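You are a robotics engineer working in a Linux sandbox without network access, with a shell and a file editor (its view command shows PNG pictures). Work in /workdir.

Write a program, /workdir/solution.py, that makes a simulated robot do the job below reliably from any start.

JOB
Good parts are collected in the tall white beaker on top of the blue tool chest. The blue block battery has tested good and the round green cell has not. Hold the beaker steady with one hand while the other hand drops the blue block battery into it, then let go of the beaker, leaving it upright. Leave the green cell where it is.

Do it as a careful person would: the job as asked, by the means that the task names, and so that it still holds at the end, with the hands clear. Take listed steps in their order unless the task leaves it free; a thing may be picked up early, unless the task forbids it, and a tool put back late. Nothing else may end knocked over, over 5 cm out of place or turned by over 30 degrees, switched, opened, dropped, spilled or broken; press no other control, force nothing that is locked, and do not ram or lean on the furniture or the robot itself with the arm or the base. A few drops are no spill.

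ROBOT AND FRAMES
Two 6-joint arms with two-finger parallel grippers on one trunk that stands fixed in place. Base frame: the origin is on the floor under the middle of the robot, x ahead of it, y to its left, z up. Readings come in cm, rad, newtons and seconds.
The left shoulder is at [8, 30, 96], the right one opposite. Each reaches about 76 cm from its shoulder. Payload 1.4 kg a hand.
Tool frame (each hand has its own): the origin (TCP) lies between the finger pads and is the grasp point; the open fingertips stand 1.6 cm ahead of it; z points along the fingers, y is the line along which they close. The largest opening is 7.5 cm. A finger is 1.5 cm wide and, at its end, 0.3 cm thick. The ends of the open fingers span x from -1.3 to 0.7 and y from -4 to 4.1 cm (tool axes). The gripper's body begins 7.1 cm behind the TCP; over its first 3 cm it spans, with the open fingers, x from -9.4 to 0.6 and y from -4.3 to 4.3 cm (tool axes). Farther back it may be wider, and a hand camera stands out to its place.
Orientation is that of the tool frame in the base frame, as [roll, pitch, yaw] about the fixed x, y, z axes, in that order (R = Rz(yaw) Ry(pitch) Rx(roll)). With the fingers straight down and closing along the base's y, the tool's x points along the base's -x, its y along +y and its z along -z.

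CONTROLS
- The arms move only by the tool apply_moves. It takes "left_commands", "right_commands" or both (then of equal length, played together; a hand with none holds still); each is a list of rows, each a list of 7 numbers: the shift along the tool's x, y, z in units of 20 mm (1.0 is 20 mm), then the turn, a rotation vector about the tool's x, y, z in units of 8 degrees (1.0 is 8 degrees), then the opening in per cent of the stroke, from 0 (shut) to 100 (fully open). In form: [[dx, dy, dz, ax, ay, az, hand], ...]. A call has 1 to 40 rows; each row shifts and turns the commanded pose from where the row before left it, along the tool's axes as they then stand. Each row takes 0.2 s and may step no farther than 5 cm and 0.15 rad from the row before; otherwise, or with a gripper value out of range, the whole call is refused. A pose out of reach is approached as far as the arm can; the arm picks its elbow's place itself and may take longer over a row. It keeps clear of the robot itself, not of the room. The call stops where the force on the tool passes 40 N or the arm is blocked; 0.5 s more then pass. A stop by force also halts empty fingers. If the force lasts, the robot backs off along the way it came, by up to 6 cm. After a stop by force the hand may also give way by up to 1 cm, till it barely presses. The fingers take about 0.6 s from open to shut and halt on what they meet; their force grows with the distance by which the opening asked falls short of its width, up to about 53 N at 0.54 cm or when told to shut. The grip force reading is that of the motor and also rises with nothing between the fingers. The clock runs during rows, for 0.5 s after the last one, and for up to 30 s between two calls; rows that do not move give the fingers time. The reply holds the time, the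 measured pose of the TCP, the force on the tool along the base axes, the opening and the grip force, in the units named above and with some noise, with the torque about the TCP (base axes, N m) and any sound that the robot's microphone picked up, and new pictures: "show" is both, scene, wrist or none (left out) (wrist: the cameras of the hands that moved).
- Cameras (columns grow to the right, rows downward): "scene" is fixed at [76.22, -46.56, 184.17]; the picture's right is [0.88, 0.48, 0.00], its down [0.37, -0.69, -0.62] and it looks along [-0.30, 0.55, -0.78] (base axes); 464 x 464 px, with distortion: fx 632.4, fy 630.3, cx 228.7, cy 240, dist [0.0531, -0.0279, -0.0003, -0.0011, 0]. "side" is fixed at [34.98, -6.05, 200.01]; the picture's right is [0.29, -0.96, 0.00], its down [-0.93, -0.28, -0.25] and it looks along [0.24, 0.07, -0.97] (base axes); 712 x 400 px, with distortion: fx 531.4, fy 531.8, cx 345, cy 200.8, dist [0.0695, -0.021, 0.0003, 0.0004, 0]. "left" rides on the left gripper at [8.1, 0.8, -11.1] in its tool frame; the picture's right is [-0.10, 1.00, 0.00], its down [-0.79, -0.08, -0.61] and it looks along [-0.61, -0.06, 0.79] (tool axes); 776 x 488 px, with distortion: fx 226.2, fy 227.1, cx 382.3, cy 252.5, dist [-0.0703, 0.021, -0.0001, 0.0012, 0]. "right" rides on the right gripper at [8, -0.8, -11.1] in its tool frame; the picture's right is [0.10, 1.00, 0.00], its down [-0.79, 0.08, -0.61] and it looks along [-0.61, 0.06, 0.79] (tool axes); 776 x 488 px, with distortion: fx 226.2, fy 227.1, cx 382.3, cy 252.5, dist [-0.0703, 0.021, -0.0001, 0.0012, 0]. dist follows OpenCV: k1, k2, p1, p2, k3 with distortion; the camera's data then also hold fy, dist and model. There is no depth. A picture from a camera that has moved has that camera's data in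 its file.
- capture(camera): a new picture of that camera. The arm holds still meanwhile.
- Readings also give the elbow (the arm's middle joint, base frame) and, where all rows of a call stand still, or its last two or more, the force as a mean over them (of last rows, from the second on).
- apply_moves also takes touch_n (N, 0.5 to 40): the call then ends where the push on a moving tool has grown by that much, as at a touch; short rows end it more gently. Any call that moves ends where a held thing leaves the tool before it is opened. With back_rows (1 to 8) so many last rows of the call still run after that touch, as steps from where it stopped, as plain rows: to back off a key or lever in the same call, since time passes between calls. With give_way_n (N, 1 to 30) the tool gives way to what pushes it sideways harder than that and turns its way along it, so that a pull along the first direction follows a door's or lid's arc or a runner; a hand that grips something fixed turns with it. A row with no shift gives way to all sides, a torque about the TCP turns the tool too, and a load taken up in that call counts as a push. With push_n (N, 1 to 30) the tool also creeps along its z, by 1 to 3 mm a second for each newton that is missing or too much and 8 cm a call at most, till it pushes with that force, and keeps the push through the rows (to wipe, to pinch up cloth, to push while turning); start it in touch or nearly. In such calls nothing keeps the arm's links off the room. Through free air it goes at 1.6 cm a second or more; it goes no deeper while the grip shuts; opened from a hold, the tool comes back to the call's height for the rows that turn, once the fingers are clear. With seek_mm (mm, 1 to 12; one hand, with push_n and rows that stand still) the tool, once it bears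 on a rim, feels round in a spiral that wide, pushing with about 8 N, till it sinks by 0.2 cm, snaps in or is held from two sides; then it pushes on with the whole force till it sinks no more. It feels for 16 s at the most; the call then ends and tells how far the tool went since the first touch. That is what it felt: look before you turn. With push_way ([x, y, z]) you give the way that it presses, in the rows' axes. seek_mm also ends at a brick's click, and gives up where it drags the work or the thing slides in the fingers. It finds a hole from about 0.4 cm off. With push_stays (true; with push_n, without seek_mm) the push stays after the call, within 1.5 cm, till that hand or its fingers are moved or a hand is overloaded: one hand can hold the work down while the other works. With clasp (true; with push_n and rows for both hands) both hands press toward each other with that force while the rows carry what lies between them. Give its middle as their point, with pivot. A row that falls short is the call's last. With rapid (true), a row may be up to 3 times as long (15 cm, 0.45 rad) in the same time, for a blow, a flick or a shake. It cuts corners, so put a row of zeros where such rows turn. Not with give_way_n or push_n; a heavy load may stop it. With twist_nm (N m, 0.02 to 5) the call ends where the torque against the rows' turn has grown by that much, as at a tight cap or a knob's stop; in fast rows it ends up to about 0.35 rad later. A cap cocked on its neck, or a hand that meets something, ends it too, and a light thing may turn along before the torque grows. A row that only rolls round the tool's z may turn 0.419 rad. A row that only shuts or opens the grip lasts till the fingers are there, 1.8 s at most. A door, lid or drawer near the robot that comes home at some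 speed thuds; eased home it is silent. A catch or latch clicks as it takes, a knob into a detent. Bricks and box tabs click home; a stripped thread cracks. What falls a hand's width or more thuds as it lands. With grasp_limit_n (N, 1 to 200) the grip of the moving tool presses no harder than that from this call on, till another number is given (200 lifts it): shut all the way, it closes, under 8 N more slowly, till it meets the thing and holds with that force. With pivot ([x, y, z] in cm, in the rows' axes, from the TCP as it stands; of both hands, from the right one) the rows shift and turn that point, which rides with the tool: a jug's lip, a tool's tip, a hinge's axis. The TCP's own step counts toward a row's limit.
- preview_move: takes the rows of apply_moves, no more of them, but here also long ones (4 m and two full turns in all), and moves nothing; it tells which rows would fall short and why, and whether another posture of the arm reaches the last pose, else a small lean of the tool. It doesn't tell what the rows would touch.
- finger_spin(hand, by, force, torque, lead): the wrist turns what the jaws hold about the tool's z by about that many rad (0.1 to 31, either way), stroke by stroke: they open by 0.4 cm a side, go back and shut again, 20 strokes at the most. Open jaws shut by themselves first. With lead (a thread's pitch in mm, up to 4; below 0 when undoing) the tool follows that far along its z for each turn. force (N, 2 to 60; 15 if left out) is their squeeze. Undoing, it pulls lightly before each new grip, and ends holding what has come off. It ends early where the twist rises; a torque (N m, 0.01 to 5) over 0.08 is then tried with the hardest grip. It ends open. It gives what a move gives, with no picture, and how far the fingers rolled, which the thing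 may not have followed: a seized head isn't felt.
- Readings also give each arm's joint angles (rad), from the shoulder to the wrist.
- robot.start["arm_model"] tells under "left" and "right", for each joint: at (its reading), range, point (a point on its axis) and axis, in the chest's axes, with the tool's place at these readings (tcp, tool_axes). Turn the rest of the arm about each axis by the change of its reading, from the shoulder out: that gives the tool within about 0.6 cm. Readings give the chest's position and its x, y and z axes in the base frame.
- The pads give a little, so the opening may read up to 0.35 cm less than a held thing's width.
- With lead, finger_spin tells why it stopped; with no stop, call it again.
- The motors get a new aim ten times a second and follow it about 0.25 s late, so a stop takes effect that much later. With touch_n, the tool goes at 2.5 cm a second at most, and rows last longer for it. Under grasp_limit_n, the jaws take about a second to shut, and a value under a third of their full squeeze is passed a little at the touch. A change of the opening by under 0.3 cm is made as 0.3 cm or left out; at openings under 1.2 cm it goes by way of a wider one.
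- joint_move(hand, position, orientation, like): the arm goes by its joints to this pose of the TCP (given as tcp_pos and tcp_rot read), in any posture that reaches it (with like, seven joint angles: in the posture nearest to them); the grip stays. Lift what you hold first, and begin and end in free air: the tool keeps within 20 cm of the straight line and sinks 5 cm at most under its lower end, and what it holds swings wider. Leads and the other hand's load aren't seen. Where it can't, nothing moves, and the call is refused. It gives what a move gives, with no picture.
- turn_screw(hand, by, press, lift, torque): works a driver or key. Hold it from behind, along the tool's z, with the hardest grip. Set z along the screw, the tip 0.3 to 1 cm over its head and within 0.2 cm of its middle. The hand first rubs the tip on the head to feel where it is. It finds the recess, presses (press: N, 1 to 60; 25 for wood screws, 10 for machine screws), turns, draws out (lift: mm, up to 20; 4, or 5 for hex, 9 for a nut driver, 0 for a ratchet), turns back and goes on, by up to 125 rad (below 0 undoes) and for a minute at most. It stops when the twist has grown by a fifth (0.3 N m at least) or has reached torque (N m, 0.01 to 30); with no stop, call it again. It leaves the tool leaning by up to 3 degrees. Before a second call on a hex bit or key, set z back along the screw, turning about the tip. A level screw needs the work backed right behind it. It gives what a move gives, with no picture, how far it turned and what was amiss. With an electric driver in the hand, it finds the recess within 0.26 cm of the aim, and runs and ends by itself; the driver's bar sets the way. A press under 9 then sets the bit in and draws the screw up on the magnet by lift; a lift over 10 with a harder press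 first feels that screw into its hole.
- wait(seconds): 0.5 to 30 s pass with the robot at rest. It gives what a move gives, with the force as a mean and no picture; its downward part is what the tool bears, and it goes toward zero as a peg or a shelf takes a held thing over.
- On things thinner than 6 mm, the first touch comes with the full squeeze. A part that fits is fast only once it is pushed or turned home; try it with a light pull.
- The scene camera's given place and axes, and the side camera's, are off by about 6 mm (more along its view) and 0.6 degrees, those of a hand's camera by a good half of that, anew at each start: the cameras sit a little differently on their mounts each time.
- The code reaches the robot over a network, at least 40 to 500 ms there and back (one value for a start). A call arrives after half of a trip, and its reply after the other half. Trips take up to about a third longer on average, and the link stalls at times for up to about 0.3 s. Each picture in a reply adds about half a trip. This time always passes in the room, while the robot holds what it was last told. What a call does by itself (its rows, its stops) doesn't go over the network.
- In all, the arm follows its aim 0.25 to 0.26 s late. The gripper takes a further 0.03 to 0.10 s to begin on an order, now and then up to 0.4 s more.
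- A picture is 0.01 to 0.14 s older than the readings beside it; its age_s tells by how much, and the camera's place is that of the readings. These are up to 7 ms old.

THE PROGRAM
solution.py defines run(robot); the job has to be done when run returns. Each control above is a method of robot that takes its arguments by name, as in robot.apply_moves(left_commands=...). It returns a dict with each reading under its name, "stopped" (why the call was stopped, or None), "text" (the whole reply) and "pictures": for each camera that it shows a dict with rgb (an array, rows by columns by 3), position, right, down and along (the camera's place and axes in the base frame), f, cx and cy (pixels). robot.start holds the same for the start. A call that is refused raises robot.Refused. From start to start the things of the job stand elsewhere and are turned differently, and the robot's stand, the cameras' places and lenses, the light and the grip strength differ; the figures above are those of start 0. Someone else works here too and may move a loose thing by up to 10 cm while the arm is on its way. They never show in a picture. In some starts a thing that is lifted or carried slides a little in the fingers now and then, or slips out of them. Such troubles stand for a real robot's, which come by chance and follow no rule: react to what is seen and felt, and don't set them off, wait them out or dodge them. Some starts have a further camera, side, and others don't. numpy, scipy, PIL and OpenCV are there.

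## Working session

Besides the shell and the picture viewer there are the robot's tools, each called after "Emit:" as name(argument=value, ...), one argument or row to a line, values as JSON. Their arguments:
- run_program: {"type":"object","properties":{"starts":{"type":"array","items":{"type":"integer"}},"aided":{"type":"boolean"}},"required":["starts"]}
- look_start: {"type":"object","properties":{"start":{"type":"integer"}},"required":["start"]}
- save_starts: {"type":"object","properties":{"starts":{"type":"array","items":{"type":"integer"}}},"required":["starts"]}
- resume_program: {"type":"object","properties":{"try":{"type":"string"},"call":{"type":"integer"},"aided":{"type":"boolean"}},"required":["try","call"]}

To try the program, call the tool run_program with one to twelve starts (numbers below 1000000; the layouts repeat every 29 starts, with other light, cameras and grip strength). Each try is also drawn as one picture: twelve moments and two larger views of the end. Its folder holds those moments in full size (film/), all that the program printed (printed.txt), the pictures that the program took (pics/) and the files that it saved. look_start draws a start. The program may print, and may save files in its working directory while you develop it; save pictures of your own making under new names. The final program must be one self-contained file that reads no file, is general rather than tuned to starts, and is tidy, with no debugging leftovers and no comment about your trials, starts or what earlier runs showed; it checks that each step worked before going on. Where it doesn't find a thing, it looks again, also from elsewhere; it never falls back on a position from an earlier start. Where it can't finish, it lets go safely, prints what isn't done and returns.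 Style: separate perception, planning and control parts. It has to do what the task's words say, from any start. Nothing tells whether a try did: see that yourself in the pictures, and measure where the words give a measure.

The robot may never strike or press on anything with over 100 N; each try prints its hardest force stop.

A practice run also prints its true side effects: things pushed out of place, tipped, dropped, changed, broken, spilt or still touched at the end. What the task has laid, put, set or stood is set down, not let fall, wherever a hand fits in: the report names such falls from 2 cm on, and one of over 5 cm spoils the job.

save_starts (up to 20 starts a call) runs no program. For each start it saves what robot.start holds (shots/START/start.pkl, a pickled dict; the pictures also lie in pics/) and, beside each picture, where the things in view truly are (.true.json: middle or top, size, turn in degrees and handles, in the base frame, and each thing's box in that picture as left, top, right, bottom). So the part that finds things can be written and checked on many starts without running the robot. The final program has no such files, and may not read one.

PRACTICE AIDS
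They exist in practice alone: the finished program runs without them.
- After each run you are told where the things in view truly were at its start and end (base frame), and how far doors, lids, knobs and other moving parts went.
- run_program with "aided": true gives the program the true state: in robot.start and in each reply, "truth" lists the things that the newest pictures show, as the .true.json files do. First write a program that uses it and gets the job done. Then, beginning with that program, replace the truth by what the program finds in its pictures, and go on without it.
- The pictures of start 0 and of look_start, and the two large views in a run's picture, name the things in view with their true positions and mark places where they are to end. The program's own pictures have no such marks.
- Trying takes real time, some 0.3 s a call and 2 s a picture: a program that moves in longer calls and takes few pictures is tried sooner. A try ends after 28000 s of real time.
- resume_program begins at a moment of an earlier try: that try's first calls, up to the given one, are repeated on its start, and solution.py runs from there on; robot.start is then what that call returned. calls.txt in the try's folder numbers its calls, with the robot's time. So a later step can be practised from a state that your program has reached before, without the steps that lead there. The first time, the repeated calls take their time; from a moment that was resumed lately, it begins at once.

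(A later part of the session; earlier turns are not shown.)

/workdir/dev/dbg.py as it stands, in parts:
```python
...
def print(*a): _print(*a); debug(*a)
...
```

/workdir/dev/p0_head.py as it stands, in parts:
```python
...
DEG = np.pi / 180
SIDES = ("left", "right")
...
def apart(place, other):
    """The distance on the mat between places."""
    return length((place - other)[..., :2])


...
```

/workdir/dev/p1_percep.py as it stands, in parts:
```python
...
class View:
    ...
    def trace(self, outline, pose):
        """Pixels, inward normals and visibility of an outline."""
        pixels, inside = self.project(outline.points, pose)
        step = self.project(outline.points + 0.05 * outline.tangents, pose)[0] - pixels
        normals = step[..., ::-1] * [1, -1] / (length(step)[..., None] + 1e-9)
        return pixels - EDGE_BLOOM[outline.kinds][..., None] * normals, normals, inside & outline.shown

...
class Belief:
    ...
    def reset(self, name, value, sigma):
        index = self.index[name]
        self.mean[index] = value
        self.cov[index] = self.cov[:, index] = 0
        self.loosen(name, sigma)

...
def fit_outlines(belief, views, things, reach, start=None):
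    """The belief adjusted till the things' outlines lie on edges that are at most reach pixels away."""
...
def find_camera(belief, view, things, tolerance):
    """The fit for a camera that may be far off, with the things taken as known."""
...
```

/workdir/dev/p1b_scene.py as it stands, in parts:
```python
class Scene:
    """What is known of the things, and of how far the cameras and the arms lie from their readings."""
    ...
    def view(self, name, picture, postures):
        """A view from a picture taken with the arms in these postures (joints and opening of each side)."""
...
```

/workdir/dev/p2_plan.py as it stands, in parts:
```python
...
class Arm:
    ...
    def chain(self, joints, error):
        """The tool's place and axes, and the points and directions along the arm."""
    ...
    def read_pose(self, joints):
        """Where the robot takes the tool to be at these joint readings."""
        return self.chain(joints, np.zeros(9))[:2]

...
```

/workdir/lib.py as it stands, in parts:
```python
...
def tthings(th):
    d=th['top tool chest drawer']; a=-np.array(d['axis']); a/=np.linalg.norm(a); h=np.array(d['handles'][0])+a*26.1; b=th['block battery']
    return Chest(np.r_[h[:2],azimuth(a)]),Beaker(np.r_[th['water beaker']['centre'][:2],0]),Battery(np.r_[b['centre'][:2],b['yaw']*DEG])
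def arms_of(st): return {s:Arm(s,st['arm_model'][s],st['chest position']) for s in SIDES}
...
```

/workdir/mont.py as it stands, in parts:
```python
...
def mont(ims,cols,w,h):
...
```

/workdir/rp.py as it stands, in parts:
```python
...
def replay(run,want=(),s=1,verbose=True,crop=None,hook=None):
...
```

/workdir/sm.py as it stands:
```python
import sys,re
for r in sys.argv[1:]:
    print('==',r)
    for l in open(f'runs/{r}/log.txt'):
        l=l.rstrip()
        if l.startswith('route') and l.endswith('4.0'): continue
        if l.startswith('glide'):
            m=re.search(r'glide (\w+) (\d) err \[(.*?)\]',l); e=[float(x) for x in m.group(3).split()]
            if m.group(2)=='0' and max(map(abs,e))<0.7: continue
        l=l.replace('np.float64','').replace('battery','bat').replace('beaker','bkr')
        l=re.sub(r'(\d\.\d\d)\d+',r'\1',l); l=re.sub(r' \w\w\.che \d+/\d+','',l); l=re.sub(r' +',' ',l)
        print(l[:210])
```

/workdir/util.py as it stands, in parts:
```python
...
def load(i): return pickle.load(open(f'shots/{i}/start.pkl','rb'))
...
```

```bash
cd /workdir; python3 sm.py 012_start10 | head -70
```

```text
== 012_start10
t=14 look all seen batbeache: bea [ 68.31 -15.62] bat [ 59.14 -16.99] 91 4.45 sc.bea 69/70 sc.bat 32/32 si.bea 69/70 si.bat 2/32 le.bea 66/70 le.bat 29/32 ri.bea 64/70 ri.bat 27/32 TRUE bat [59.0, -17.0, 98.4] 
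('right', (11.47), 'relay', None, 'shift', array([0., 0., 0.]))
t=28 look right bkr seen batbeache: bea [ 68.23 -15.64] bat [ 59.08 -17.01] 91 4.45 ri.bea 21/51 ri.bat 0/0 sc.bea 43/44 sc.bat 32/32 si.bea 54/62 si.bat 4/19 TRUE bat [59.0, -17.0, 98.4] y-94 t0 bkr [68.2, -15
t=31 look right bkr seen batbeache: bea [ 68.22 -15.64] bat [ 59.07 -17.01] 90 4.45 ri.bea 13/36 ri.bat 0/0 sc.bea 40/41 sc.bat 32/32 si.bea 47/53 si.bat 4/23 TRUE bat [59.0, -17.0, 98.4] y-94 t0 bkr [68.2, -15
t=35 look right bkr seen batbeache: bea [ 68.21 -15.64] bat [ 59.05 -17.02] 89 4.45 ri.bea 15/37 ri.bat 0/0 sc.bea 41/42 sc.bat 32/32 si.bea 54/57 si.bat 1/26 TRUE bat [59.0, -17.0, 98.4] y-94 t0 bkr [68.2, -15
glide right 1 err [ 0.22 -0.2 -0.08] trim [-0.03 0.03 -0.31] [-1.6, -0.6, 0.2]
pinch width 0.89 30.1 expected 1.11 tilt 72.0
t=42 look right bkr seen beache: bea [ 68.46 -15.61] bat [ 59.05 -17.02] 89 4.45 ri.bea 35/37 TRUE bat [59.0, -17.0, 98.4] y-94 t0 bkr [69.0, -16.3, 102.6] y107 t1
t=48 look left bat seen batbeache: bea [ 69.03 -16.44] bat [ 59.07 -17.04] 87 4.45 le.bea 18/51 le.bat 12/29 sc.bea 37/40 sc.bat 27/27 si.bea 38/38 si.bat 3/32 TRUE bat [59.0, -17.0, 98.4] y-94 t0 bkr [69.1, -1
t=51 look left bat seen batbeache: bea [ 69.03 -16.47] bat [ 59.06 -17.05] 87 4.45 le.bea 13/46 le.bat 1/32 sc.bea 36/37 sc.bat 32/32 si.bea 39/41 si.bat 3/32 TRUE bat [59.0, -17.0, 98.4] y-94 t0 bkr [69.1, -16
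bat width 0.0 tilt 80.0 cost 2.61
Setback: the fingers missed the bat.
t=72 look all seen batbeache: bea [ 69.03 -16.49] bat [ 58.85 -17.16] 88 4.45 sc.bea 36/37 sc.bat 2/32 si.bea 39/40 si.bat 0/32 le.bea 48/63 le.bat 16/29 TRUE bat [59.5, -18.1, 98.4] y-92 t0 bkr [69.1, -16.4, 1
t=79 look left bat seen batbeache: bea [ 69.02 -16.51] bat [ 59.67 -18.09] 72 4.45 le.bea 20/51 le.bat 9/27 sc.bea 36/37 sc.bat 28/32 si.bea 39/40 si.bat 0/26 TRUE bat [59.5, -18.1, 98.4] y-92 t0 bkr [69.1, -16
t=84 look left bat seen batbeache: bea [ 69.04 -16.49] bat [ 59.54 -18.18] 74 4.45 le.bea 21/51 le.bat 0/26 sc.bea 36/37 sc.bat 25/26 si.bea 40/41 si.bat 8/25 TRUE bat [59.5, -18.1, 98.4] y-92 t0 bkr [69.1, -16
t=88 look left bat seen batbeache: bea [ 69.04 -16.52] bat [ 59.51 -18.2 ] 75 4.45 le.bea 14/48 le.bat 0/20 sc.bea 36/37 sc.bat 29/32 si.bea 40/41 si.bat 2/26 TRUE bat [59.5, -18.1, 98.4] y-92 t0 bkr [69.1, -16
glide left 1 err [ 0.21 -0.35 0.65] trim [ 0.03 0.03 -0.32] [4.8, -7.0, 1.4]
glide left 2 err [0. 0.06 1.2 ] trim [-0.1 0.23 -0.65] [-12.4, 13.1, -1.4]
Setback: the fingers don't get around the bat.
glide left 0 err [ 0. 0.07 -0.76] trim [-0.08 0.15 -1. ] [5.0, -5.1, 0.5]
t=106 look all seen batbeache: bea [ 69.07 -16.5 ] bat [ 59.45 -18.19] 76 4.45 sc.bea 36/37 sc.bat 29/32 si.bea 40/41 si.bat 3/26 le.bea 51/63 le.bat 23/25 TRUE bat [59.5, -18.1, 98.4] y-92 t0 bkr [69.1, -16.4,
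t=113 look left bat seen batbeache: bea [ 69.08 -16.52] bat [ 59.5 -18.17] 77 4.45 le.bea 22/51 le.bat 0/28 sc.bea 36/37 sc.bat 27/27 si.bea 41/42 si.bat 3/26 TRUE bat [59.5, -18.1, 98.4] y-92 t0 bkr [69.2, -16
t=116 look left bat seen batbeache: bea [ 69.08 -16.52] bat [ 59.5 -18.18] 78 4.45 le.bea 13/49 le.bat 0/21 sc.bea 35/37 sc.bat 32/32 si.bea 41/42 si.bat 2/26 TRUE bat [59.5, -18.1, 98.4] y-92 t0 bkr [69.2, -16
glide left 0 err [-0.17 -0.06 0.72] trim [-0.07 0.08 -0.34] [-2.9, 2.9, 0.9]
glide left 1 err [-0.11 -0.12 0.69] trim [ 0.05 0.1 -0.71] [-3.1, 2.4, 1.6]
glide left 2 err [ 0.07 -0.21 0.61] trim [ 0.11 0.15 -0.98] [-6.5, 7.1, 0.4]
bat width 0.0 tilt 75.0 cost 2.69
Setback: the fingers missed the bat.
glide left 0 err [ 0.09 0.22 -1.04] trim [ 0.04 0.25 -1. ] [3.4, -5.0, -0.4]
t=140 look all seen batbeache: bea [ 69.11 -16.46] bat [ 61.37 -20.19] 115 4.45 sc.bea 36/37 sc.bat 18/18 si.bea 41/42 si.bat 0/3 le.bea 49/63 le.bat 17/22 TRUE bat [61.4, -20.3, 98.4] y-74 t0 bkr [69.2, -16.4,
t=153 look all seen batbeache: bea [ 69.02 -16.13] bat [ 61.37 -20.24] 116 4.45 sc.bea 69/70 sc.bat 24/32 si.bea 69/70 si.bat 5/32 le.bea 61/70 le.bat 16/21 ri.bea 64/70 ri.bat 29/32 TRUE bat [61.4, -20.3, 98.4
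('right', (22.15), 'relay', array([ 56.79, -13.11, 2.42]), 'shift', array([-1.45, 2.63, 0. ]))
t=162 look right bat seen batche: bea [ 69.02 -16.14] bat [ 60.74 -19.61] 109 4.45 ri.bat 25/32 sc.bat 0/0 si.bat 1/32 TRUE bat [61.4, -20.3, 98.4] y-74 t0 bkr [62.5, -12.0, 102.5] y102 t0
t=168 look right bat seen batche: bea [ 69.02 -16.14] bat [ 60.71 -19.59] 107 4.45 ri.bat 25/32 TRUE bat [61.4, -20.3, 98.4] y-74 t0 bkr [62.5, -12.0, 102.5] y102 t0
bat width 2.59 tilt 54.99 cost 0.29
t=192 look all seen batbeache: bea [ 63.77 -11.19] bat [ 56.95 -13.05] 136 4.45 sc.bea 67/70 sc.bat 12/32 si.bea 69/70 si.bat 0/32 le.bea 66/70 le.bat 25/31 ri.bea 68/70 ri.bat 9/32 TRUE bat [57.8, -13.8, 98.4]
('right', (9.21), 'relay', None, 'shift', array([0., 0., 0.]))
t=201 look right bkr seen beache: bea [ 63.78 -11.15] bat [ 56.96 -13.06] 136 4.45 ri.bea 22/59 sc.bea 31/32 si.bea 64/65 TRUE bat [57.8, -13.8, 98.4] y-42 t0 bkr [63.8, -11.2, 102.5] y107 t0
t=204 look right bkr seen beache: bea [ 63.79 -11.14] bat [ 56.95 -13.06] 136 4.45 ri.bea 30/63 sc.bea 31/32 si.bea 51/55 TRUE bat [57.8, -13.8, 98.4] y-42 t0 bkr [63.8, -11.2, 102.5] y107 t0
t=207 look right bkr seen beache: bea [ 63.83 -11.21] bat [ 56.95 -13.06] 136 4.45 ri.bea 25/43 TRUE bat [57.8, -13.8, 98.4] y-42 t0 bkr [63.8, -11.2, 102.5] y107 t0
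pinch width 0.65 43.2 expected 0.75 tilt 59.99
t=212 look right bkr seen beache: bea [ 63.88 -11.58] bat [ 56.95 -13.06] 136 4.45 ri.bea 32/39 TRUE bat [57.8, -13.8, 98.4] y-42 t0 bkr [64.4, -11.9, 102.6] y106 t1
t=217 look left bat seen batbeache: bea [ 64.31 -11.77] bat [ 63.06 -16.34] 153 4.45 le.bea 15/47 le.bat 14/15 sc.bea 31/32 sc.bat 0/0 si.bea 39/40 si.bat 0/1 TRUE bat [57.8, -13.8, 98.4] y-42 t0 bkr [64.4, -11
Setback: the left hand can't get at the bat.
t=229 look all seen batbeache: bea [ 64.3 -11.75] bat [ 57.65 -13.74] 139 4.45 sc.bea 29/30 sc.bat 6/8 si.bea 39/40 si.bat 0/0 le.bea 50/65 le.bat 32/32 TRUE bat [57.8, -13.8, 98.4] y-42 t0 bkr [64.4, -11.8, 10
Setback: the bat isn't where it was.
t=248 look all seen batbeache: bea [ 64.31 -11.71] bat [ 57.68 -13.75] 139 4.45 sc.bea 28/30 sc.bat 2/4 si.bea 38/40 si.bat 0/0 le.bea 50/66 le.bat 32/32 TRUE bat [57.8, -13.8, 98.4] y-42 t0 bkr [64.4, -11.8, 1
Setback: the bat isn't where it was.
t=266 look all seen batbeache: bea [ 64.3 -11.67] bat [ 57.66 -13.74] 139 4.45 sc.bea 27/30 sc.bat 1/3 si.bea 38/40 si.bat 0/0 le.bea 50/66 le.bat 32/32 TRUE bat [57.8, -13.8, 98.4] y-42 t0 bkr [64.4, -11.8, 10
Setback: the bat isn't where it was.
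t=283 look all seen batbeache: bea [ 64.31 -11.65] bat [ 57.68 -13.72] 138 4.45 sc.bea 27/30 sc.bat 2/4 si.bea 37/40 si.bat 0/0 le.bea 51/66 le.bat 32/32 TRUE bat [57.8, -13.8, 98.4] y-42 t0 bkr [64.4, -11.7, 1
Setback: the bat isn't where it was.
t=300 look all seen batbeache: bea [ 64.31 -11.63] bat [ 57.68 -13.72] 138 4.45 sc.bea 29/30 sc.bat 2/4 si.bea 37/40 si.bat 0/0 le.bea 46/66 le.bat 32/32 TRUE bat [57.8, -13.8, 98.4] y-42 t0 bkr [64.5, -11.7, 1
Setback: the bat isn't where it was.
t=316 look all seen batbeache: bea [ 64.32 -11.61] bat [ 57.68 -13.72] 139 4.45 sc.bea 29/30 sc.bat 2/4 si.bea 37/40 si.bat 0/0 le.bea 48/66 le.bat 32/32 TRUE bat [57.8, -13.8, 98.4] y-42 t0 bkr [64.5, -11.7, 1
t=321 look left bat seen batbeache: bea [ 64.33 -11.59] bat [ 60.74 -15.06] 158 4.45 le.bea 19/50 le.bat 13/17 sc.bea 29/30 sc.bat 0/0 si.bea 37/40 si.bat 0/0 TRUE bat [57.8, -13.8, 98.4] y-42 t0 bkr [64.5, -11
Setback: the left hand can't get at the bat.
t=332 look all seen batbeache: bea [ 64.33 -11.58] bat [ 57.67 -13.69] 139 4.45 sc.bea 29/31 sc.bat 8/10 si.bea 37/40 si.bat 0/0 le.bea 49/66 le.bat 32/32 TRUE bat [57.8, -13.8, 98.4] y-42 t0 bkr [64.5, -11.7, 
Setback: the bat isn't where it was.
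t=351 look all seen batbeache: bea [ 64.32 -11.57] bat [ 57.69 -13.71] 139 4.45 sc.bea 30/32 sc.bat 2/4 si.bea 37/40 si.bat 0/0 le.bea 48/66 le.bat 32/32 TRUE bat [57.8, -13.8, 98.4] y-42 t0 bkr [64.5, -11.7, 1
Setback: the bat isn't where it was.
Not done: the bat isn't in the bkr (the bat isn't where it was).
```

View /workdir/runs/012_start10/film.png

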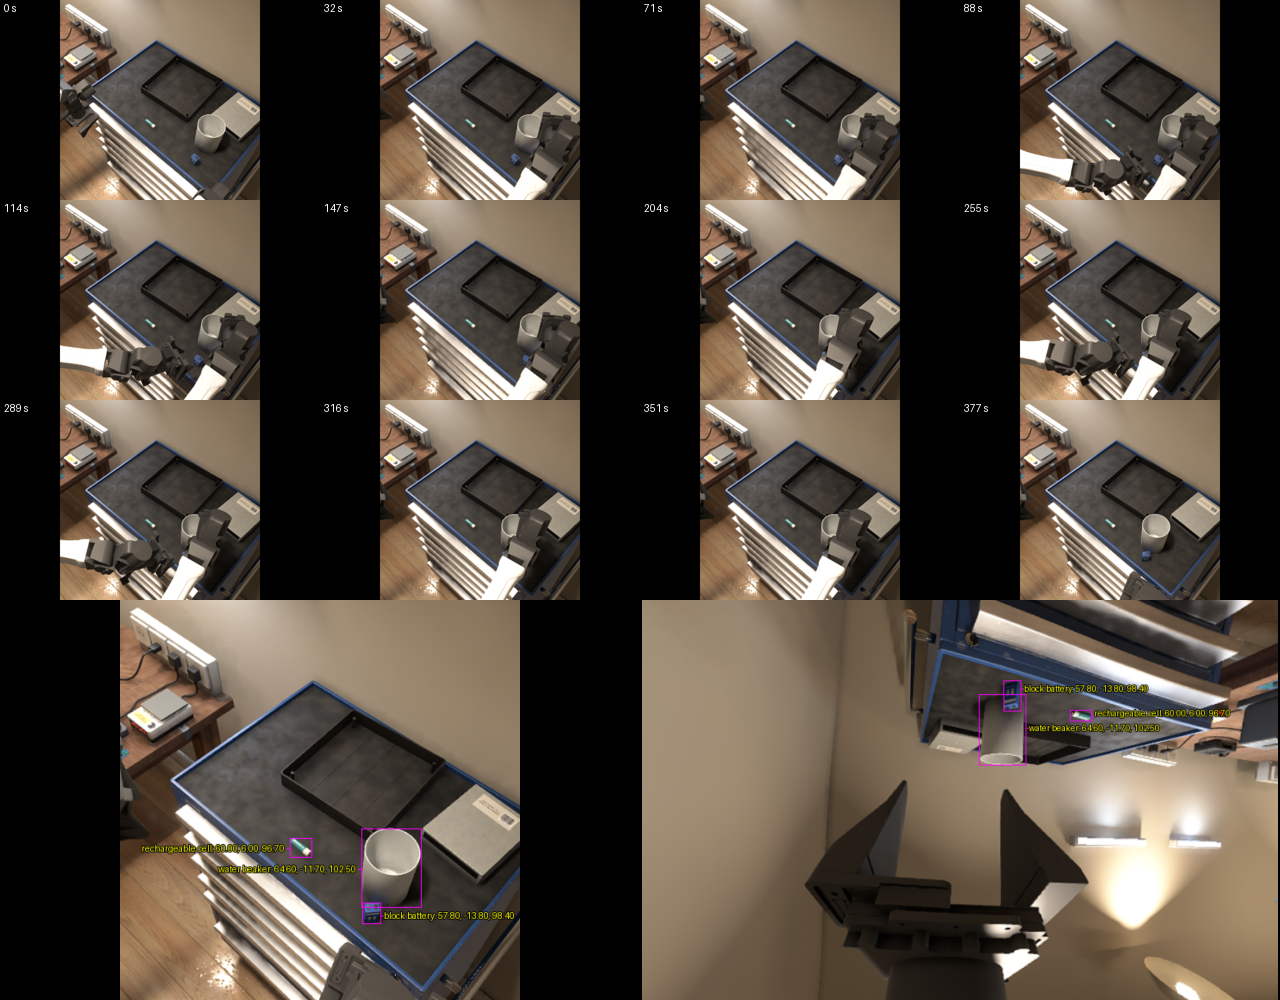

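```bash
cd /workdir && python3 rp.py 012_start10 "()" | cut -c1-220 | head -24
```

```text
4 t=0 ['scene', 'side'] beache [ 68.08 -15.25] None sc.che 69/82 sc.bea 69/70 si.che 88/99 si.bea 69/70
9 t=14 ['scene', 'side', 'left', 'right'] batbeache [ 68.31 -15.62] [ 59.14 -16.99] 4.45 sc.che 77/91 sc.bea 69/70 sc.bat 32/32 si.che 89/100 si.bea 69/70 si.bat 2/32 le.che 40/77 le.bea 66/70 le.bat 29/32 ri.che 69/92 r
12 t=28 ['right'] che [ 68.31 -15.62] [ 59.14 -16.99] 4.45 -
15 t=28 ['right', 'scene', 'side'] batbeache [ 68.23 -15.64] [ 59.08 -17.01] 4.45 ri.che 16/27 ri.bea 21/51 ri.bat 0/0 sc.che 60/74 sc.bea 43/44 sc.bat 32/32 si.che 84/93 si.bea 54/62 si.bat 4/19
17 t=31 ['right'] che [ 68.23 -15.64] [ 59.08 -17.01] 4.45 -
20 t=31 ['right', 'scene', 'side'] batbeache [ 68.22 -15.64] [ 59.07 -17.01] 4.45 ri.che 7/27 ri.bea 13/36 ri.bat 0/0 sc.che 59/73 sc.bea 40/41 sc.bat 32/32 si.che 85/95 si.bea 47/53 si.bat 4/23
22 t=35 ['right'] che [ 68.22 -15.64] [ 59.07 -17.01] 4.45 -
25 t=35 ['right', 'scene', 'side'] batbeache [ 68.21 -15.64] [ 59.05 -17.02] 4.45 ri.che 7/25 ri.bea 15/37 ri.bat 0/0 sc.che 59/76 sc.bea 41/42 sc.bat 32/32 si.che 84/94 si.bea 54/57 si.bat 1/26
27 t=42 ['right'] beache [ 68.46 -15.61] [ 59.05 -17.02] 4.45 ri.che 7/25 ri.bea 35/37
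29 t=48 ['left'] che [ 68.46 -15.61] [ 59.05 -17.02] 4.45 -
32 t=48 ['left', 'scene', 'side'] batbeache [ 69.03 -16.44] [ 59.07 -17.04] 4.45 le.che 1/46 le.bea 18/51 le.bat 12/29 sc.che 54/74 sc.bea 37/40 sc.bat 27/27 si.che 85/94 si.bea 38/38 si.bat 3/32
34 t=51 ['left'] che [ 69.03 -16.44] [ 59.07 -17.04] 4.45 -
37 t=51 ['left', 'scene', 'side'] batbeache [ 69.03 -16.47] [ 59.06 -17.05] 4.45 le.che 0/50 le.bea 13/46 le.bat 1/32 sc.che 56/73 sc.bea 36/37 sc.bat 32/32 si.che 85/94 si.bea 39/41 si.bat 3/32
41 t=72 ['scene', 'side', 'left'] batbeache [ 69.03 -16.49] [ 58.85 -17.16] 4.45 sc.che 61/78 sc.bea 36/37 sc.bat 2/32 si.che 84/94 si.bea 39/40 si.bat 0/32 le.che 37/84 le.bea 48/63 le.bat 16/29
44 t=79 ['left'] che [ 69.03 -16.49] [ 58.85 -17.16] 4.45 -
47 t=79 ['left', 'scene', 'side'] batbeache [ 69.02 -16.51] [ 59.67 -18.09] 4.45 le.che 0/50 le.bea 20/51 le.bat 9/27 sc.che 54/71 sc.bea 36/37 sc.bat 28/32 si.che 85/94 si.bea 39/40 si.bat 0/26
49 t=84 ['left'] che [ 69.02 -16.51] [ 59.67 -18.09] 4.45 -
52 t=84 ['left', 'scene', 'side'] batbeache [ 69.04 -16.49] [ 59.54 -18.18] 4.45 le.che 0/36 le.bea 21/51 le.bat 0/26 sc.che 53/70 sc.bea 36/37 sc.bat 25/26 si.che 88/93 si.bea 40/41 si.bat 8/25
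54 t=88 ['left'] che [ 69.04 -16.49] [ 59.54 -18.18] 4.45 -
57 t=88 ['left', 'scene', 'side'] batbeache [ 69.04 -16.52] [ 59.51 -18.2 ] 4.45 le.che 2/45 le.bea 14/48 le.bat 0/20 sc.che 55/72 sc.bea 36/37 sc.bat 29/32 si.che 88/94 si.bea 40/41 si.bat 2/26
61 t=106 ['scene', 'side', 'left'] batbeache [ 69.07 -16.5 ] [ 59.45 -18.19] 4.45 sc.che 61/78 sc.bea 36/37 sc.bat 29/32 si.che 84/94 si.bea 40/41 si.bat 3/26 le.che 47/86 le.bea 51/63 le.bat 23/25
64 t=113 ['left'] che [ 69.07 -16.5 ] [ 59.45 -18.19] 4.45 -
67 t=113 ['left', 'scene', 'side'] batbeache [ 69.08 -16.52] [ 59.5  -18.17] 4.45 le.che 0/35 le.bea 22/51 le.bat 0/28 sc.che 52/69 sc.bea 36/37 sc.bat 27/27 si.che 89/93 si.bea 41/42 si.bat 3/26
69 t=116 ['left'] che [ 69.08 -16.52] [ 59.5  -18.17] 4.45 -
```

```bash
cd /workdir && python3 - <<'E'
from rp import *
S,ims=replay('012_start10',(9,15,32,37),verbose=False)
ims=[i for i in ims if i[0].split()[1] in ('left','right')]
cv2.imwrite('v/m.png',mont(ims,2,776,488)[...,::-1]); print(S.mounts.keys())
E
```

```text
dict_keys(['left', 'right'])
```

View /workdir/v/m.png

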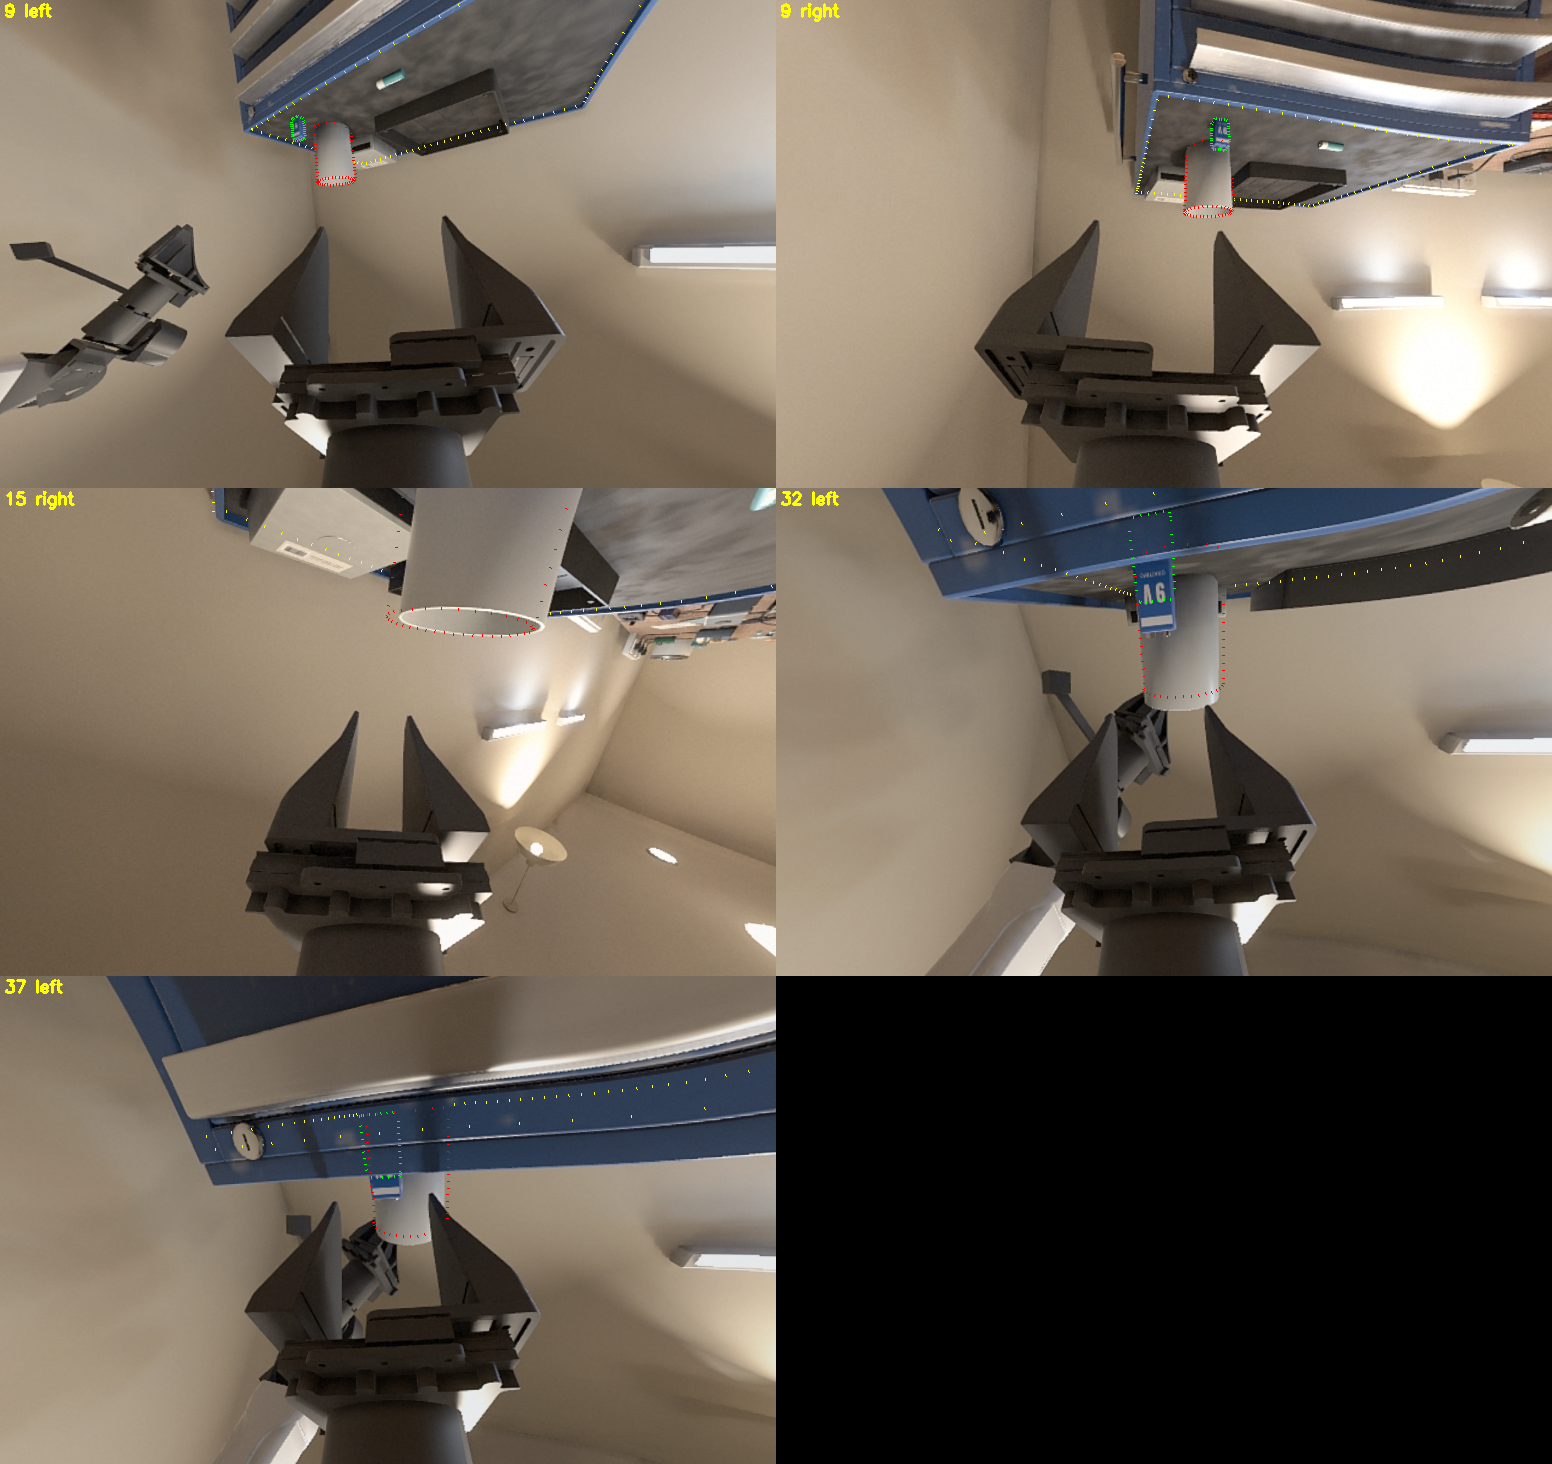

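```bash
cd /workdir && cat > ref.py <<'E'
# reference poses of the wrist cameras from the true places of the things
from lib import *
def true_things(tr,last):
    for t in tr: last[t['name']]=t
    C,B,T=tthings(last); b=last['block battery']; names=[t['name'] for t in tr]
    ok='block battery' in names and b['centre'][2]<98.6 and apart(T.place,B.place)>4.6
    if ok and b['tilt']>20: ok=False
    return C,B,(T if ok else None)
def reference(run):
    L=pickle.load(open(f'runs/{run}/log.pkl','rb')); S=Scene(arms_of(L[0][1])); last={}; out={}
    for t in L[0][1]['truth']['things'] if isinstance(L[0][1]['truth'],dict) else L[0][1]['truth']: last[t['name']]=t
    err={s:np.zeros(9) for s in SIDES}
    for k,e in enumerate(L):
        if e[0]!='view': continue
        C,B,T=true_things(e[4],last)
        if e[1] not in SIDES: continue
        p=dict(e[2]); p['rgb']=cv2.imdecode(p['rgb'],1)
        for s in SIDES: S.arms[s].error=err[s]
        v=S.view(e[1],p,e[3]); b=copy.deepcopy(S.belief); things=[x for x in (C,B,T) if x]
        for x in things: b.reset(x.name,x.place,(0.03,0.03,0.003))
        fits=[]
        for m,sg in ((err[e[1]],0.4),(err[e[1]],0.8),(np.zeros(9),1)):
            b.reset(e[1],m,S.ARM_ERROR*sg); f=find_camera(b,v,things,16)
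            b.reset(e[1],m,np.r_[S.ARM_ERROR[:6],1,1,1]); fits.append(fit_outlines(b,[v],things,4,f.mean))
        f=max(fits,key=lambda f:sum(f.met.values())); x=f.mean[b.index[e[1]]]; j=e[3][e[1]][0]; arm=S.arms[e[1]]
        pos,ax=arm.chain(j,x)[:2]; p0,a0=arm.read_pose(j)
        J=np.array([np.r_[(arm.chain(j,x+d)[0]-pos),Rotation.from_matrix(arm.chain(j,x+d)[1]@ax.T).as_rotvec()] for d in np.eye(9)*1e-5]).T/1e-5
        cov=J@f.cov[np.ix_(b.index[e[1]],b.index[e[1]])]@J.T; good=sum(f.met.values())/sum(f.in_view.values())
        if good>0.5: err[e[1]]=x
        out[k]=dict(side=e[1],joints=j,pos=pos,axes=ax,cov=cov,good=good,met=f.met,in_view=f.in_view,t=e[5],things=things,x=x,width=e[3][e[1]][1])
        if '-v' in sys.argv: print(k,e[1],'t%.0f'%e[5],(j/DEG).round(0),'dp',pos-p0,'dr',Rotation.from_matrix(ax@a0.T).as_rotvec()/DEG,'sd %.2f'%np.sqrt(np.trace(cov[:3,:3])),' '.join(f'{q[1][:3]} {f.met[q]}/{f.in_view[q]}' for q in f.met),flush=True)
    for o in out.values(): o['things']={x.name:x.place for x in o['things']}
    pickle.dump(out,open(f'runs/{run}/ref.pkl','wb'))
if __name__=='__main__':
    for r in sys.argv[1:]:
        if r!='-v': reference(r)
E
(time python3 ref.py 012_start10 -v > v/a.txt 2>&1 & python3 ref.py 012_start15 012_start5 -v > v/b.txt 2>&1; wait); head -34 v/a.txt; tail -14 v/b.txt
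```

```text
7 left t14 [ 18. -10.  73.  65.  81.  -7.] dp [-0.75 -0.44  2.  ] dr [-2.95 -5.86  0.61] sd 0.42 che 52/77 bea 65/70 bat 29/32
8 right t14 [ -5. -10.  74.  65.  81.  -6.] dp [ 0.05  0.54 -1.48] dr [ 2.79  3.39 -0.76] sd 0.30 che 69/92 bea 64/70 bat 23/32
11 right t28 [  0.  41.  31.  35.  60. -14.] dp [ 0.37 -0.23 -2.07] dr [2.05 5.11 0.25] sd 0.12 che 16/27 bea 50/51 bat 0/0
16 right t31 [  2.  45.  34.  28.  62. -13.] dp [ 0.31 -0.33 -1.9 ] dr [1.89 5.   0.55] sd 0.10 che 13/28 bea 36/36 bat 0/0
21 right t35 [  3.  46.  36.  25.  62. -13.] dp [ 0.35 -0.43 -1.95] dr [1.89 5.02 0.44] sd 0.10 che 11/27 bea 36/37 bat 0/0
26 right t42 [  3.  48.  40.  19.  63. -12.] dp [ 0.35 -0.18 -2.03] dr [1.88 5.27 0.42] sd 0.12 che 13/25 bea 35/38 bat 0/0
28 left t48 [ 53.  52.  47.  11. 134.   9.] dp [-1.02 -0.9   1.82] dr [-4.93 -3.55  0.88] sd 0.16 che 21/52 bea 39/51 bat 24/25
33 left t51 [ 52.  50.  64.  -6. 131.   8.] dp [-1.47 -1.18  1.44] dr [-4.89 -4.25  0.92] sd 0.31 che 14/54 bea 23/44 bat 10/32
40 left t72 [18. -8. 74. 68. 81. -8.] dp [-0.6  -0.7   1.67] dr [-2.72 -6.    0.75] sd 0.42 che 59/84 bea 44/64 bat 23/24
43 left t79 [ 54.  46.  51.  19. 132.  14.] dp [-1.3  -0.93  1.45] dr [-5.14 -3.52  0.29] sd 0.22 che 24/56 bea 41/51 bat 23/30
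48 left t84 [ 50.  53.  39.  21. 121.   8.] dp [-1.59 -0.99  1.6 ] dr [-5.1  -3.31  0.09] sd 0.19 che 19/43 bea 39/49 bat 26/30
53 left t88 [ 50.  51.  56.   6. 123.   9.] dp [-1.2  -1.    1.73] dr [-5.79 -3.29  0.69] sd 0.21 che 23/47 bea 28/43 bat 15/32
60 left t106 [18. -8. 75. 67. 81. -8.] dp [-0.63 -0.62  1.66] dr [-2.86 -6.12  0.67] sd 0.41 che 60/86 bea 47/65 bat 23/24
63 left t113 [ 49.  50.  46.  16. 117.   6.] dp [-1.38 -0.69  1.85] dr [-5.21 -3.02  0.39] sd 0.20 che 17/41 bea 36/49 bat 28/29
68 left t116 [ 49.  49.  61.   2. 118.   7.] dp [-1.51 -0.79  1.63] dr [-4.54 -3.32  0.8 ] sd 0.29 che 13/44 bea 27/45 bat 13/32
75 left t140 [18. -7. 74. 67. 81. -8.] dp [-0.64 -0.67  1.7 ] dr [-2.8  -5.99  0.62] sd 0.44 che 58/84 bea 48/64 bat 20/22
80 left t153 [18. -7. 74. 67. 81. -8.] dp [-0.62 -0.67  1.69] dr [-2.88 -6.11  0.53] sd 0.41 che 57/83 bea 60/70 bat 21/22
81 right t153 [ -5. -12.  74.  62.  83.  -8.] dp [ 0.25  0.46 -1.54] dr [ 2.9   3.38 -0.46] sd 0.31 che 69/90 bea 63/70 bat 27/32
84 right t162 [  5.  20.  69.  34.  74. -15.] dp [ 0.16 -0.13 -1.71] dr [ 2.    4.1  -0.83] sd 0.10 che 54/73 bea 37/47 bat 23/32
89 right t168 [ 8. 16. 88. 17. 82. -8.] dp [ 0.21 -0.38 -1.66] dr [ 1.82  5.22 -0.67] sd 0.09 che 45/76 bea 33/42 bat 25/32
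92 right t179 [ 10.  22.  80.  26.  60. -26.] dp [ 0.13 -0.45 -1.23] dr [ 1.2   5.83 -1.26] sd 0.12 che 42/69 bea 28/40
97 left t192 [18. -7. 74. 67. 81. -8.] dp [-0.71 -0.74  1.73] dr [-2.81 -6.04  0.62] sd 0.35 che 58/82 bea 65/70 bat 32/32
98 right t192 [ -6. -12.  74.  63.  82.  -9.] dp [ 0.22  0.52 -1.61] dr [ 2.87  3.15 -0.39] sd 0.26 che 72/89 bea 66/70 bat 30/32
101 right t201 [  9.  37.  30.  50.  74. -13.] dp [ 0.26 -0.37 -1.89] dr [ 1.53  4.6  -0.51] sd 0.08 che 40/53 bea 60/60 bat 0/0
106 right t204 [ 10.  39.  36.  43.  75. -12.] dp [ 0.26 -0.46 -1.8 ] dr [ 1.35  4.76 -0.19] sd 0.09 che 25/40 bea 60/63 bat 0/0
111 right t207 [ 10.  39.  40.  38.  76. -11.] dp [ 0.32 -0.53 -1.93] dr [ 1.25  4.88 -0.19] sd 0.09 che 23/35 bea 42/43 bat 1/5
113 right t212 [ 11.  41.  42.  34.  76. -11.] dp [ 0.34 -0.4  -1.91] dr [ 1.39  5.41 -0.59] sd 0.09 che 19/34 bea 38/40 bat 2/6
115 left t217 [ 43.  50.  32.  45. 104.   7.] dp [-1.07 -1.1   1.24] dr [-4.33 -4.16  0.55] sd 0.16 che 26/42 bea 35/47 bat 28/32
122 left t229 [16. -6. 71. 69. 81. -9.] dp [-0.63 -0.63  1.68] dr [-2.75 -6.24  0.57] sd 0.36 che 58/83 bea 49/66 bat 32/32
125 left t237 [ 49.  41.  51.  34. 120.  14.] dp [-1.1  -1.29  1.41] dr [-4.93 -3.91  0.19] sd 0.20 che 28/55 bea 37/49 bat 25/30
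132 left t248 [16. -6. 70. 70. 80. -9.] dp [-0.64 -0.66  1.64] dr [-2.56 -6.12  0.62] sd 0.36 che 58/83 bea 51/66 bat 32/32
135 left t254 [ 49.  40.  51.  34. 119.  14.] dp [-1.02 -1.2   1.38] dr [-4.93 -3.74  0.15] sd 0.20 che 27/54 bea 41/49 bat 26/31
142 left t266 [16. -6. 70. 71. 81. -8.] dp [-0.67 -0.69  1.62] dr [-2.63 -6.08  0.58] sd 0.37 che 59/84 bea 49/66 bat 32/32
145 left t272 [ 49.  40.  52.  34. 118.  14.] dp [-1.06 -1.24  1.48] dr [-4.84 -3.98  0.44] sd 0.20 che 27/54 bea 40/49 bat 27/32
113 right t285 [ 16. -14.  84.  58.  71. -14.] dp [-0.21 -0.02  0.47] dr [ 0.92 -1.95  0.39] sd 0.76 che 58/93 bea 57/70
7 left t13 [ 23. -10.  73.  65.  82.  -7.] dp [ 0.27  0.65 -1.67] dr [2.46 2.92 0.13] sd 0.36 che 56/85 bea 65/70 bat 7/8
8 right t13 [ -3. -10.  72.  65.  82.  -6.] dp [ 0.03  0.15 -0.29] dr [1.61 1.31 0.02] sd 0.29 che 65/90 bea 65/70 bat 29/32
11 left t30 [40. 43. 34. 21. 99.  3.] dp [ 0.89 -0.12 -2.61] dr [4.27 2.79 0.01] sd 0.21 che 4/14 bea 43/46 bat 0/0
13 left t32 [39. 47. 35. 15. 97.  3.] dp [ 0.68 -0.25 -2.57] dr [ 4.01  2.63 -0.06] sd 0.19 che 7/18 bea 30/30 bat 0/0
15 left t34 [39. 49. 37. 12. 97.  3.] dp [ 0.69 -0.15 -2.72] dr [4.09 2.87 0.06] sd 0.19 che 7/20 bea 33/33 bat 0/0
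17 left t41 [39. 52. 36.  8. 97.  3.] dp [ 0.57 -0.16 -2.77] dr [4.27 2.73 0.04] sd 0.20 che 7/22 bea 35/36 bat 0/0
19 right t45 [ -4.   9.  88.  23.  71. -13.] dp [ 0.02 -0.1  -0.5 ] dr [2.69 1.58 1.03] sd 0.15 che 44/75 bea 39/46 bat 28/30
21 right t47 [ -3.  16.  93.  12.  70. -14.] dp [-0.43 -0.26 -0.31] dr [ 1.29  0.54 -1.19] sd 0.13 che 38/75 bea 22/36 bat 27/28
24 right t60 [ -3.  42.  21.  63.  32. -33.] dp [-0.39 -0.3  -0.41] dr [1.27 1.94 0.01] sd 0.16 che 25/37 bea 29/40
26 right t63 [  1.  34.  46.  43.  36. -30.] dp [-0.04 -0.32 -0.63] dr [1.19 2.01 0.29] sd 0.12 che 24/36 bea 32/45
28 right t65 [  1.  31.  60.  31.  36. -29.] dp [-0.16 -0.41 -0.54] dr [ 1.08  2.18 -0.  ] sd 0.12 che 26/40 bea 34/38
32 left t86 [ 23. -11.  72.  63.  81.  -6.] dp [ 0.24  0.32 -1.68] dr [ 2.39  3.08 -0.15] sd 0.39 che 51/80 bea 66/70
33 right t86 [ -2. -10.  73.  64.  83.  -8.] dp [-0.04  0.14 -0.31] dr [ 1.53  1.02 -0.01] sd 0.30 che 66/90 bea 66/70
real	3m49.017s
user	3m36.807s
sys	0m1.024s
```

```bash
cd /workdir && (python3 ref.py 009_start21 010_start4 010_start28 010_start5 010_start15 011_start9 012_start3 012_start13 012_start14 012_start16 012_start26 012_start27 > v/ref.txt 2>&1 &) ; grep -n -A22 "^t=140" runs/012_start10/log.txt | sed -E 's/ (sc|si|le|ri)\.[a-z]+ [0-9]+\/[0-9]+//g; s/ +/ /g' | cut -c1-230; python3 sm.py 012_start16 | sed -E 's/ (sc|si)\.[a-z]+ [0-9]+\/[0-9]+//g' | head -30
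```

```text
49:t=140 look all seen batbeache: bea [ 69.11 -16.46] bat [ 61.37 -20.19] 115 4.45 TRUE battery [61.4, -20.3, 98.4] y-74 t0 beaker [69.2, -16.4, 102.6] y105 t2
50-glide right 0 err [-0.11 -0.04 -0.19] trim [-0.16 0.14 -0.2 ] [2.0, 1.7, -1.4]
51-route right 1 4.0
52-t=153 look all seen batbeache: bea [ 69.02 -16.13] bat [ 61.37 -20.24] 116 4.45 TRUE battery [61.4, -20.3, 98.4] y-74 t0 beaker [69.1, -16.1, 102.5] y102 t0
53-('right', np.float64(22.1517440761966), 'relay', array([ 56.79, -13.11, 2.42]), 'shift', array([-1.45, 2.63, 0. ]))
54-route right 1 4.0
55-t=162 look right battery seen batche: bea [ 69.02 -16.14] bat [ 60.74 -19.61] 109 4.45 TRUE battery [61.4, -20.3, 98.4] y-74 t0 beaker [62.5, -12.0, 102.5] y102 t0
56-route right 1 4.0
57-t=168 look right battery seen batche: bea [ 69.02 -16.14] bat [ 60.71 -19.59] 107 4.45 TRUE battery [61.4, -20.3, 98.4] y-74 t0 beaker [62.5, -12.0, 102.5] y102 t0
58-glide right 0 err [-0.03 0.06 0.08] trim [-0.06 0.14 -0.04] [-4.8, -1.5, -1.2]
59-battery width 2.59 tilt 54.99999999999999 cost 0.2975648020442642
60-glide right 0 err [-0.05 -0.08 -0.55] trim [-0.03 0.08 -0.08] [-0.6, -0.3, -2.9]
61-route right 1 4.0
62-glide right 0 err [0.03 0.05 0.29] trim [0.01 0.11 0.27] [0.6, -0.1, 1.0]
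63-glide right 0 err [0.09 0.01 0.15] trim [-0.01 0.06 0.04] [0.2, 0.8, -1.7]
64-route right 1 4.0
65-t=192 look all seen batbeache: bea [ 63.77 -11.19] bat [ 56.95 -13.05] 136 4.45 TRUE battery [57.8, -13.8, 98.4] y-42 t0 beaker [63.8, -11.2, 102.5] y107 t0
66-('right', np.float64(9.218040953306936), 'relay', None, 'shift', array([0., 0., 0.]))
67-route right 1 4.0
68-t=201 look right beaker seen beache: bea [ 63.78 -11.15] bat [ 56.96 -13.06] 136 4.45 TRUE battery [57.8, -13.8, 98.4] y-42 t0 beaker [63.8, -11.2, 102.5] y107 t0
69-route right 1 4.0
70-t=204 look right beaker seen beache: bea [ 63.79 -11.14] bat [ 56.95 -13.06] 136 4.45 TRUE battery [57.8, -13.8, 98.4] y-42 t0 beaker [63.8, -11.2, 102.5] y107 t0
71-glide right 0 err [ 0.11 -0.08 -0.3 ] trim [-0.06 0.04 -0.06] [6.3, 0.7, 4.6]
== 012_start16
t=16 look all seen batbeache: bea [47.84 29.69] bat [63.06 34.15] 60 4.45 le.bea 67/70 le.bat 8/11 ri.bea 65/70 ri.bat 27/32 TRUE bat [63.1, 33.9, 98.4] y42 t
('left', (8.53), 'relay', array([38.13, 35.33, 1.07]), 'shift', array([0., 0., 0.]))
t=33 look left bat seen batbeache: bea [47.86 29.32] bat [62.81 34.1 ] 57 4.45 le.bea 62/63 le.bat 18/23 TRUE bat [63.1, 33.9, 98.4] y42 t0 bkr [47.9, 29.6, 102.5] y155 t0
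t=36 look left bat seen batbeache: bea [47.8 29.19] bat [62.69 34.01] 55 4.45 le.bea 21/21 le.bat 20/24 TRUE bat [63.1, 33.9, 98.4] y42 t0 bkr [47.9, 29.6, 102.5] y155 t0
bat width 2.96 tilt 40.00 cost 1.28
glide left 0 err [-0.33 -0.01 -1.04] trim [0. 0.17 0.13] [1.5, 0.3, -0.7]
glide left 1 err [0.01 0.09 0.37] trim [0.07 0.03 0.18] [2.8, 2.3, 0.9]
t=69 look all seen batbeache: bea [47.53 29.61] bat [38.79 35.36] 57 4.45 le.bea 68/70 le.bat 15/19 ri.bea 66/70 ri.bat 26/28 TRUE bat [39.2, 35.4, 98.4] y49 
('left', (2.92), 'relay', None, 'shift', array([0., 0., 0.]))
t=76 look left bkr seen beache: bea [47.63 29.61] bat [38.78 35.36] 57 4.45 le.bea 67/70 TRUE bat [39.2, 35.4, 98.4] y49 t0 bkr [47.9, 29.6, 102.5] y155 t0
t=79 look left bkr seen batbeache: bea [53.51 34.77] bat [38.83 35.37] 55 4.45 le.bea 58/70 le.bat 0/0 TRUE bat [39.2, 35.4, 98.4] y49 t0 bkr [53.8, 34.8, 102
Setback: the left hand can't get at the bkr.
t=90 look all seen batbeache: bea [53.47 34.85] bat [38.85 35.43] 54 4.45 le.bea 65/70 le.bat 0/0 ri.bea 61/70 ri.bat 29/30 TRUE bat [39.2, 35.4, 98.4] y49 t0
('left', (15.53), 'relay', None, 'shift', array([-2.48, -3.39, 0. ]))
t=99 look left bkr seen beache: bea [53.55 34.77] bat [38.85 35.43] 54 4.45 le.bea 67/70 TRUE bat [39.2, 35.4, 98.4] y49 t0 bkr [53.8, 34.8, 102.5] y154 t0
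t=102 look left bkr seen beache: bea [53.52 34.81] bat [38.85 35.43] 54 4.45 le.bea 60/70 TRUE bat [39.2, 35.4, 98.4] y49 t0 bkr [53.8, 34.8, 102.5] y154 t0
t=105 look left bkr seen beache: bea [53.55 34.81] bat [38.85 35.43] 54 4.45 le.bea 55/68 TRUE bat [39.2, 35.4, 98.4] y49 t0 bkr [53.8, 34.8, 102.5] y154 t0
pinch width 0.57 17.7 expected 0.50 tilt 45.0
t=111 look left bkr seen beache: bea [53.55 34.89] bat [38.84 35.43] 54 4.45 le.bea 54/61 TRUE bat [39.2, 35.4, 98.4] y49 t0 bkr [53.8, 35.0, 102.6] y152 t1
glide left 0 err [0.07 0.15 1. ] trim [ 0.07 -0.02 0.06] [4.8, 1.2, 4.4]
glide left 1 err [0.44 0.02 0.76] trim [ 0.01 -0.1 -0.55] [4.2, 1.1, 5.3]
glide left 2 err [0.27 0.17 0.71] trim [-0.25 -0.09 -0.9 ] [4.6, 1.5, 5.1]
t=123 look left bkr seen beache: bea [51.63 31.47] bat [38.8 35.43] 54 4.45 le.bea 46/48 TRUE bat [39.2, 35.4, 98.4] y49 t0 bkr [51.9, 31.5, 102.5] y155 t1
t=130 look right bat seen batbeache: bea [51.67 31.48] bat [38.74 35.51] 52 4.45 ri.bea 40/49 ri.bat 29/32 TRUE bat [39.2, 35.4, 98.4] y49 t0 bkr [51.9, 31.4, 102.5] y155 t1
t=132 look right bat seen batbeache: bea [51.74 31.49] bat [38.72 35.56] 52 4.45 ri.bea 35/49 ri.bat 17/19 TRUE bat [39.2, 35.4, 98.4] y49 t0 bkr [51.9, 31.4, 102.5] y155 t0
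bat width 1.67 tilt 75.0 cost 0.59
glide right 0 err [-0.03 -0.11 -1.06] trim [ 0.15 0.02 -0.14] [3.8, 8.9, 0.7]
route right 2 1.5
t=149 look right bkr seen che: bea [51.74 31.49] ri.bea 35/49 ri.bat 17/19 TRUE bat [47.5, 26.3, 118.6] y54 t34 bkr [51.9, 31.4, 102.5] y155 t0
```

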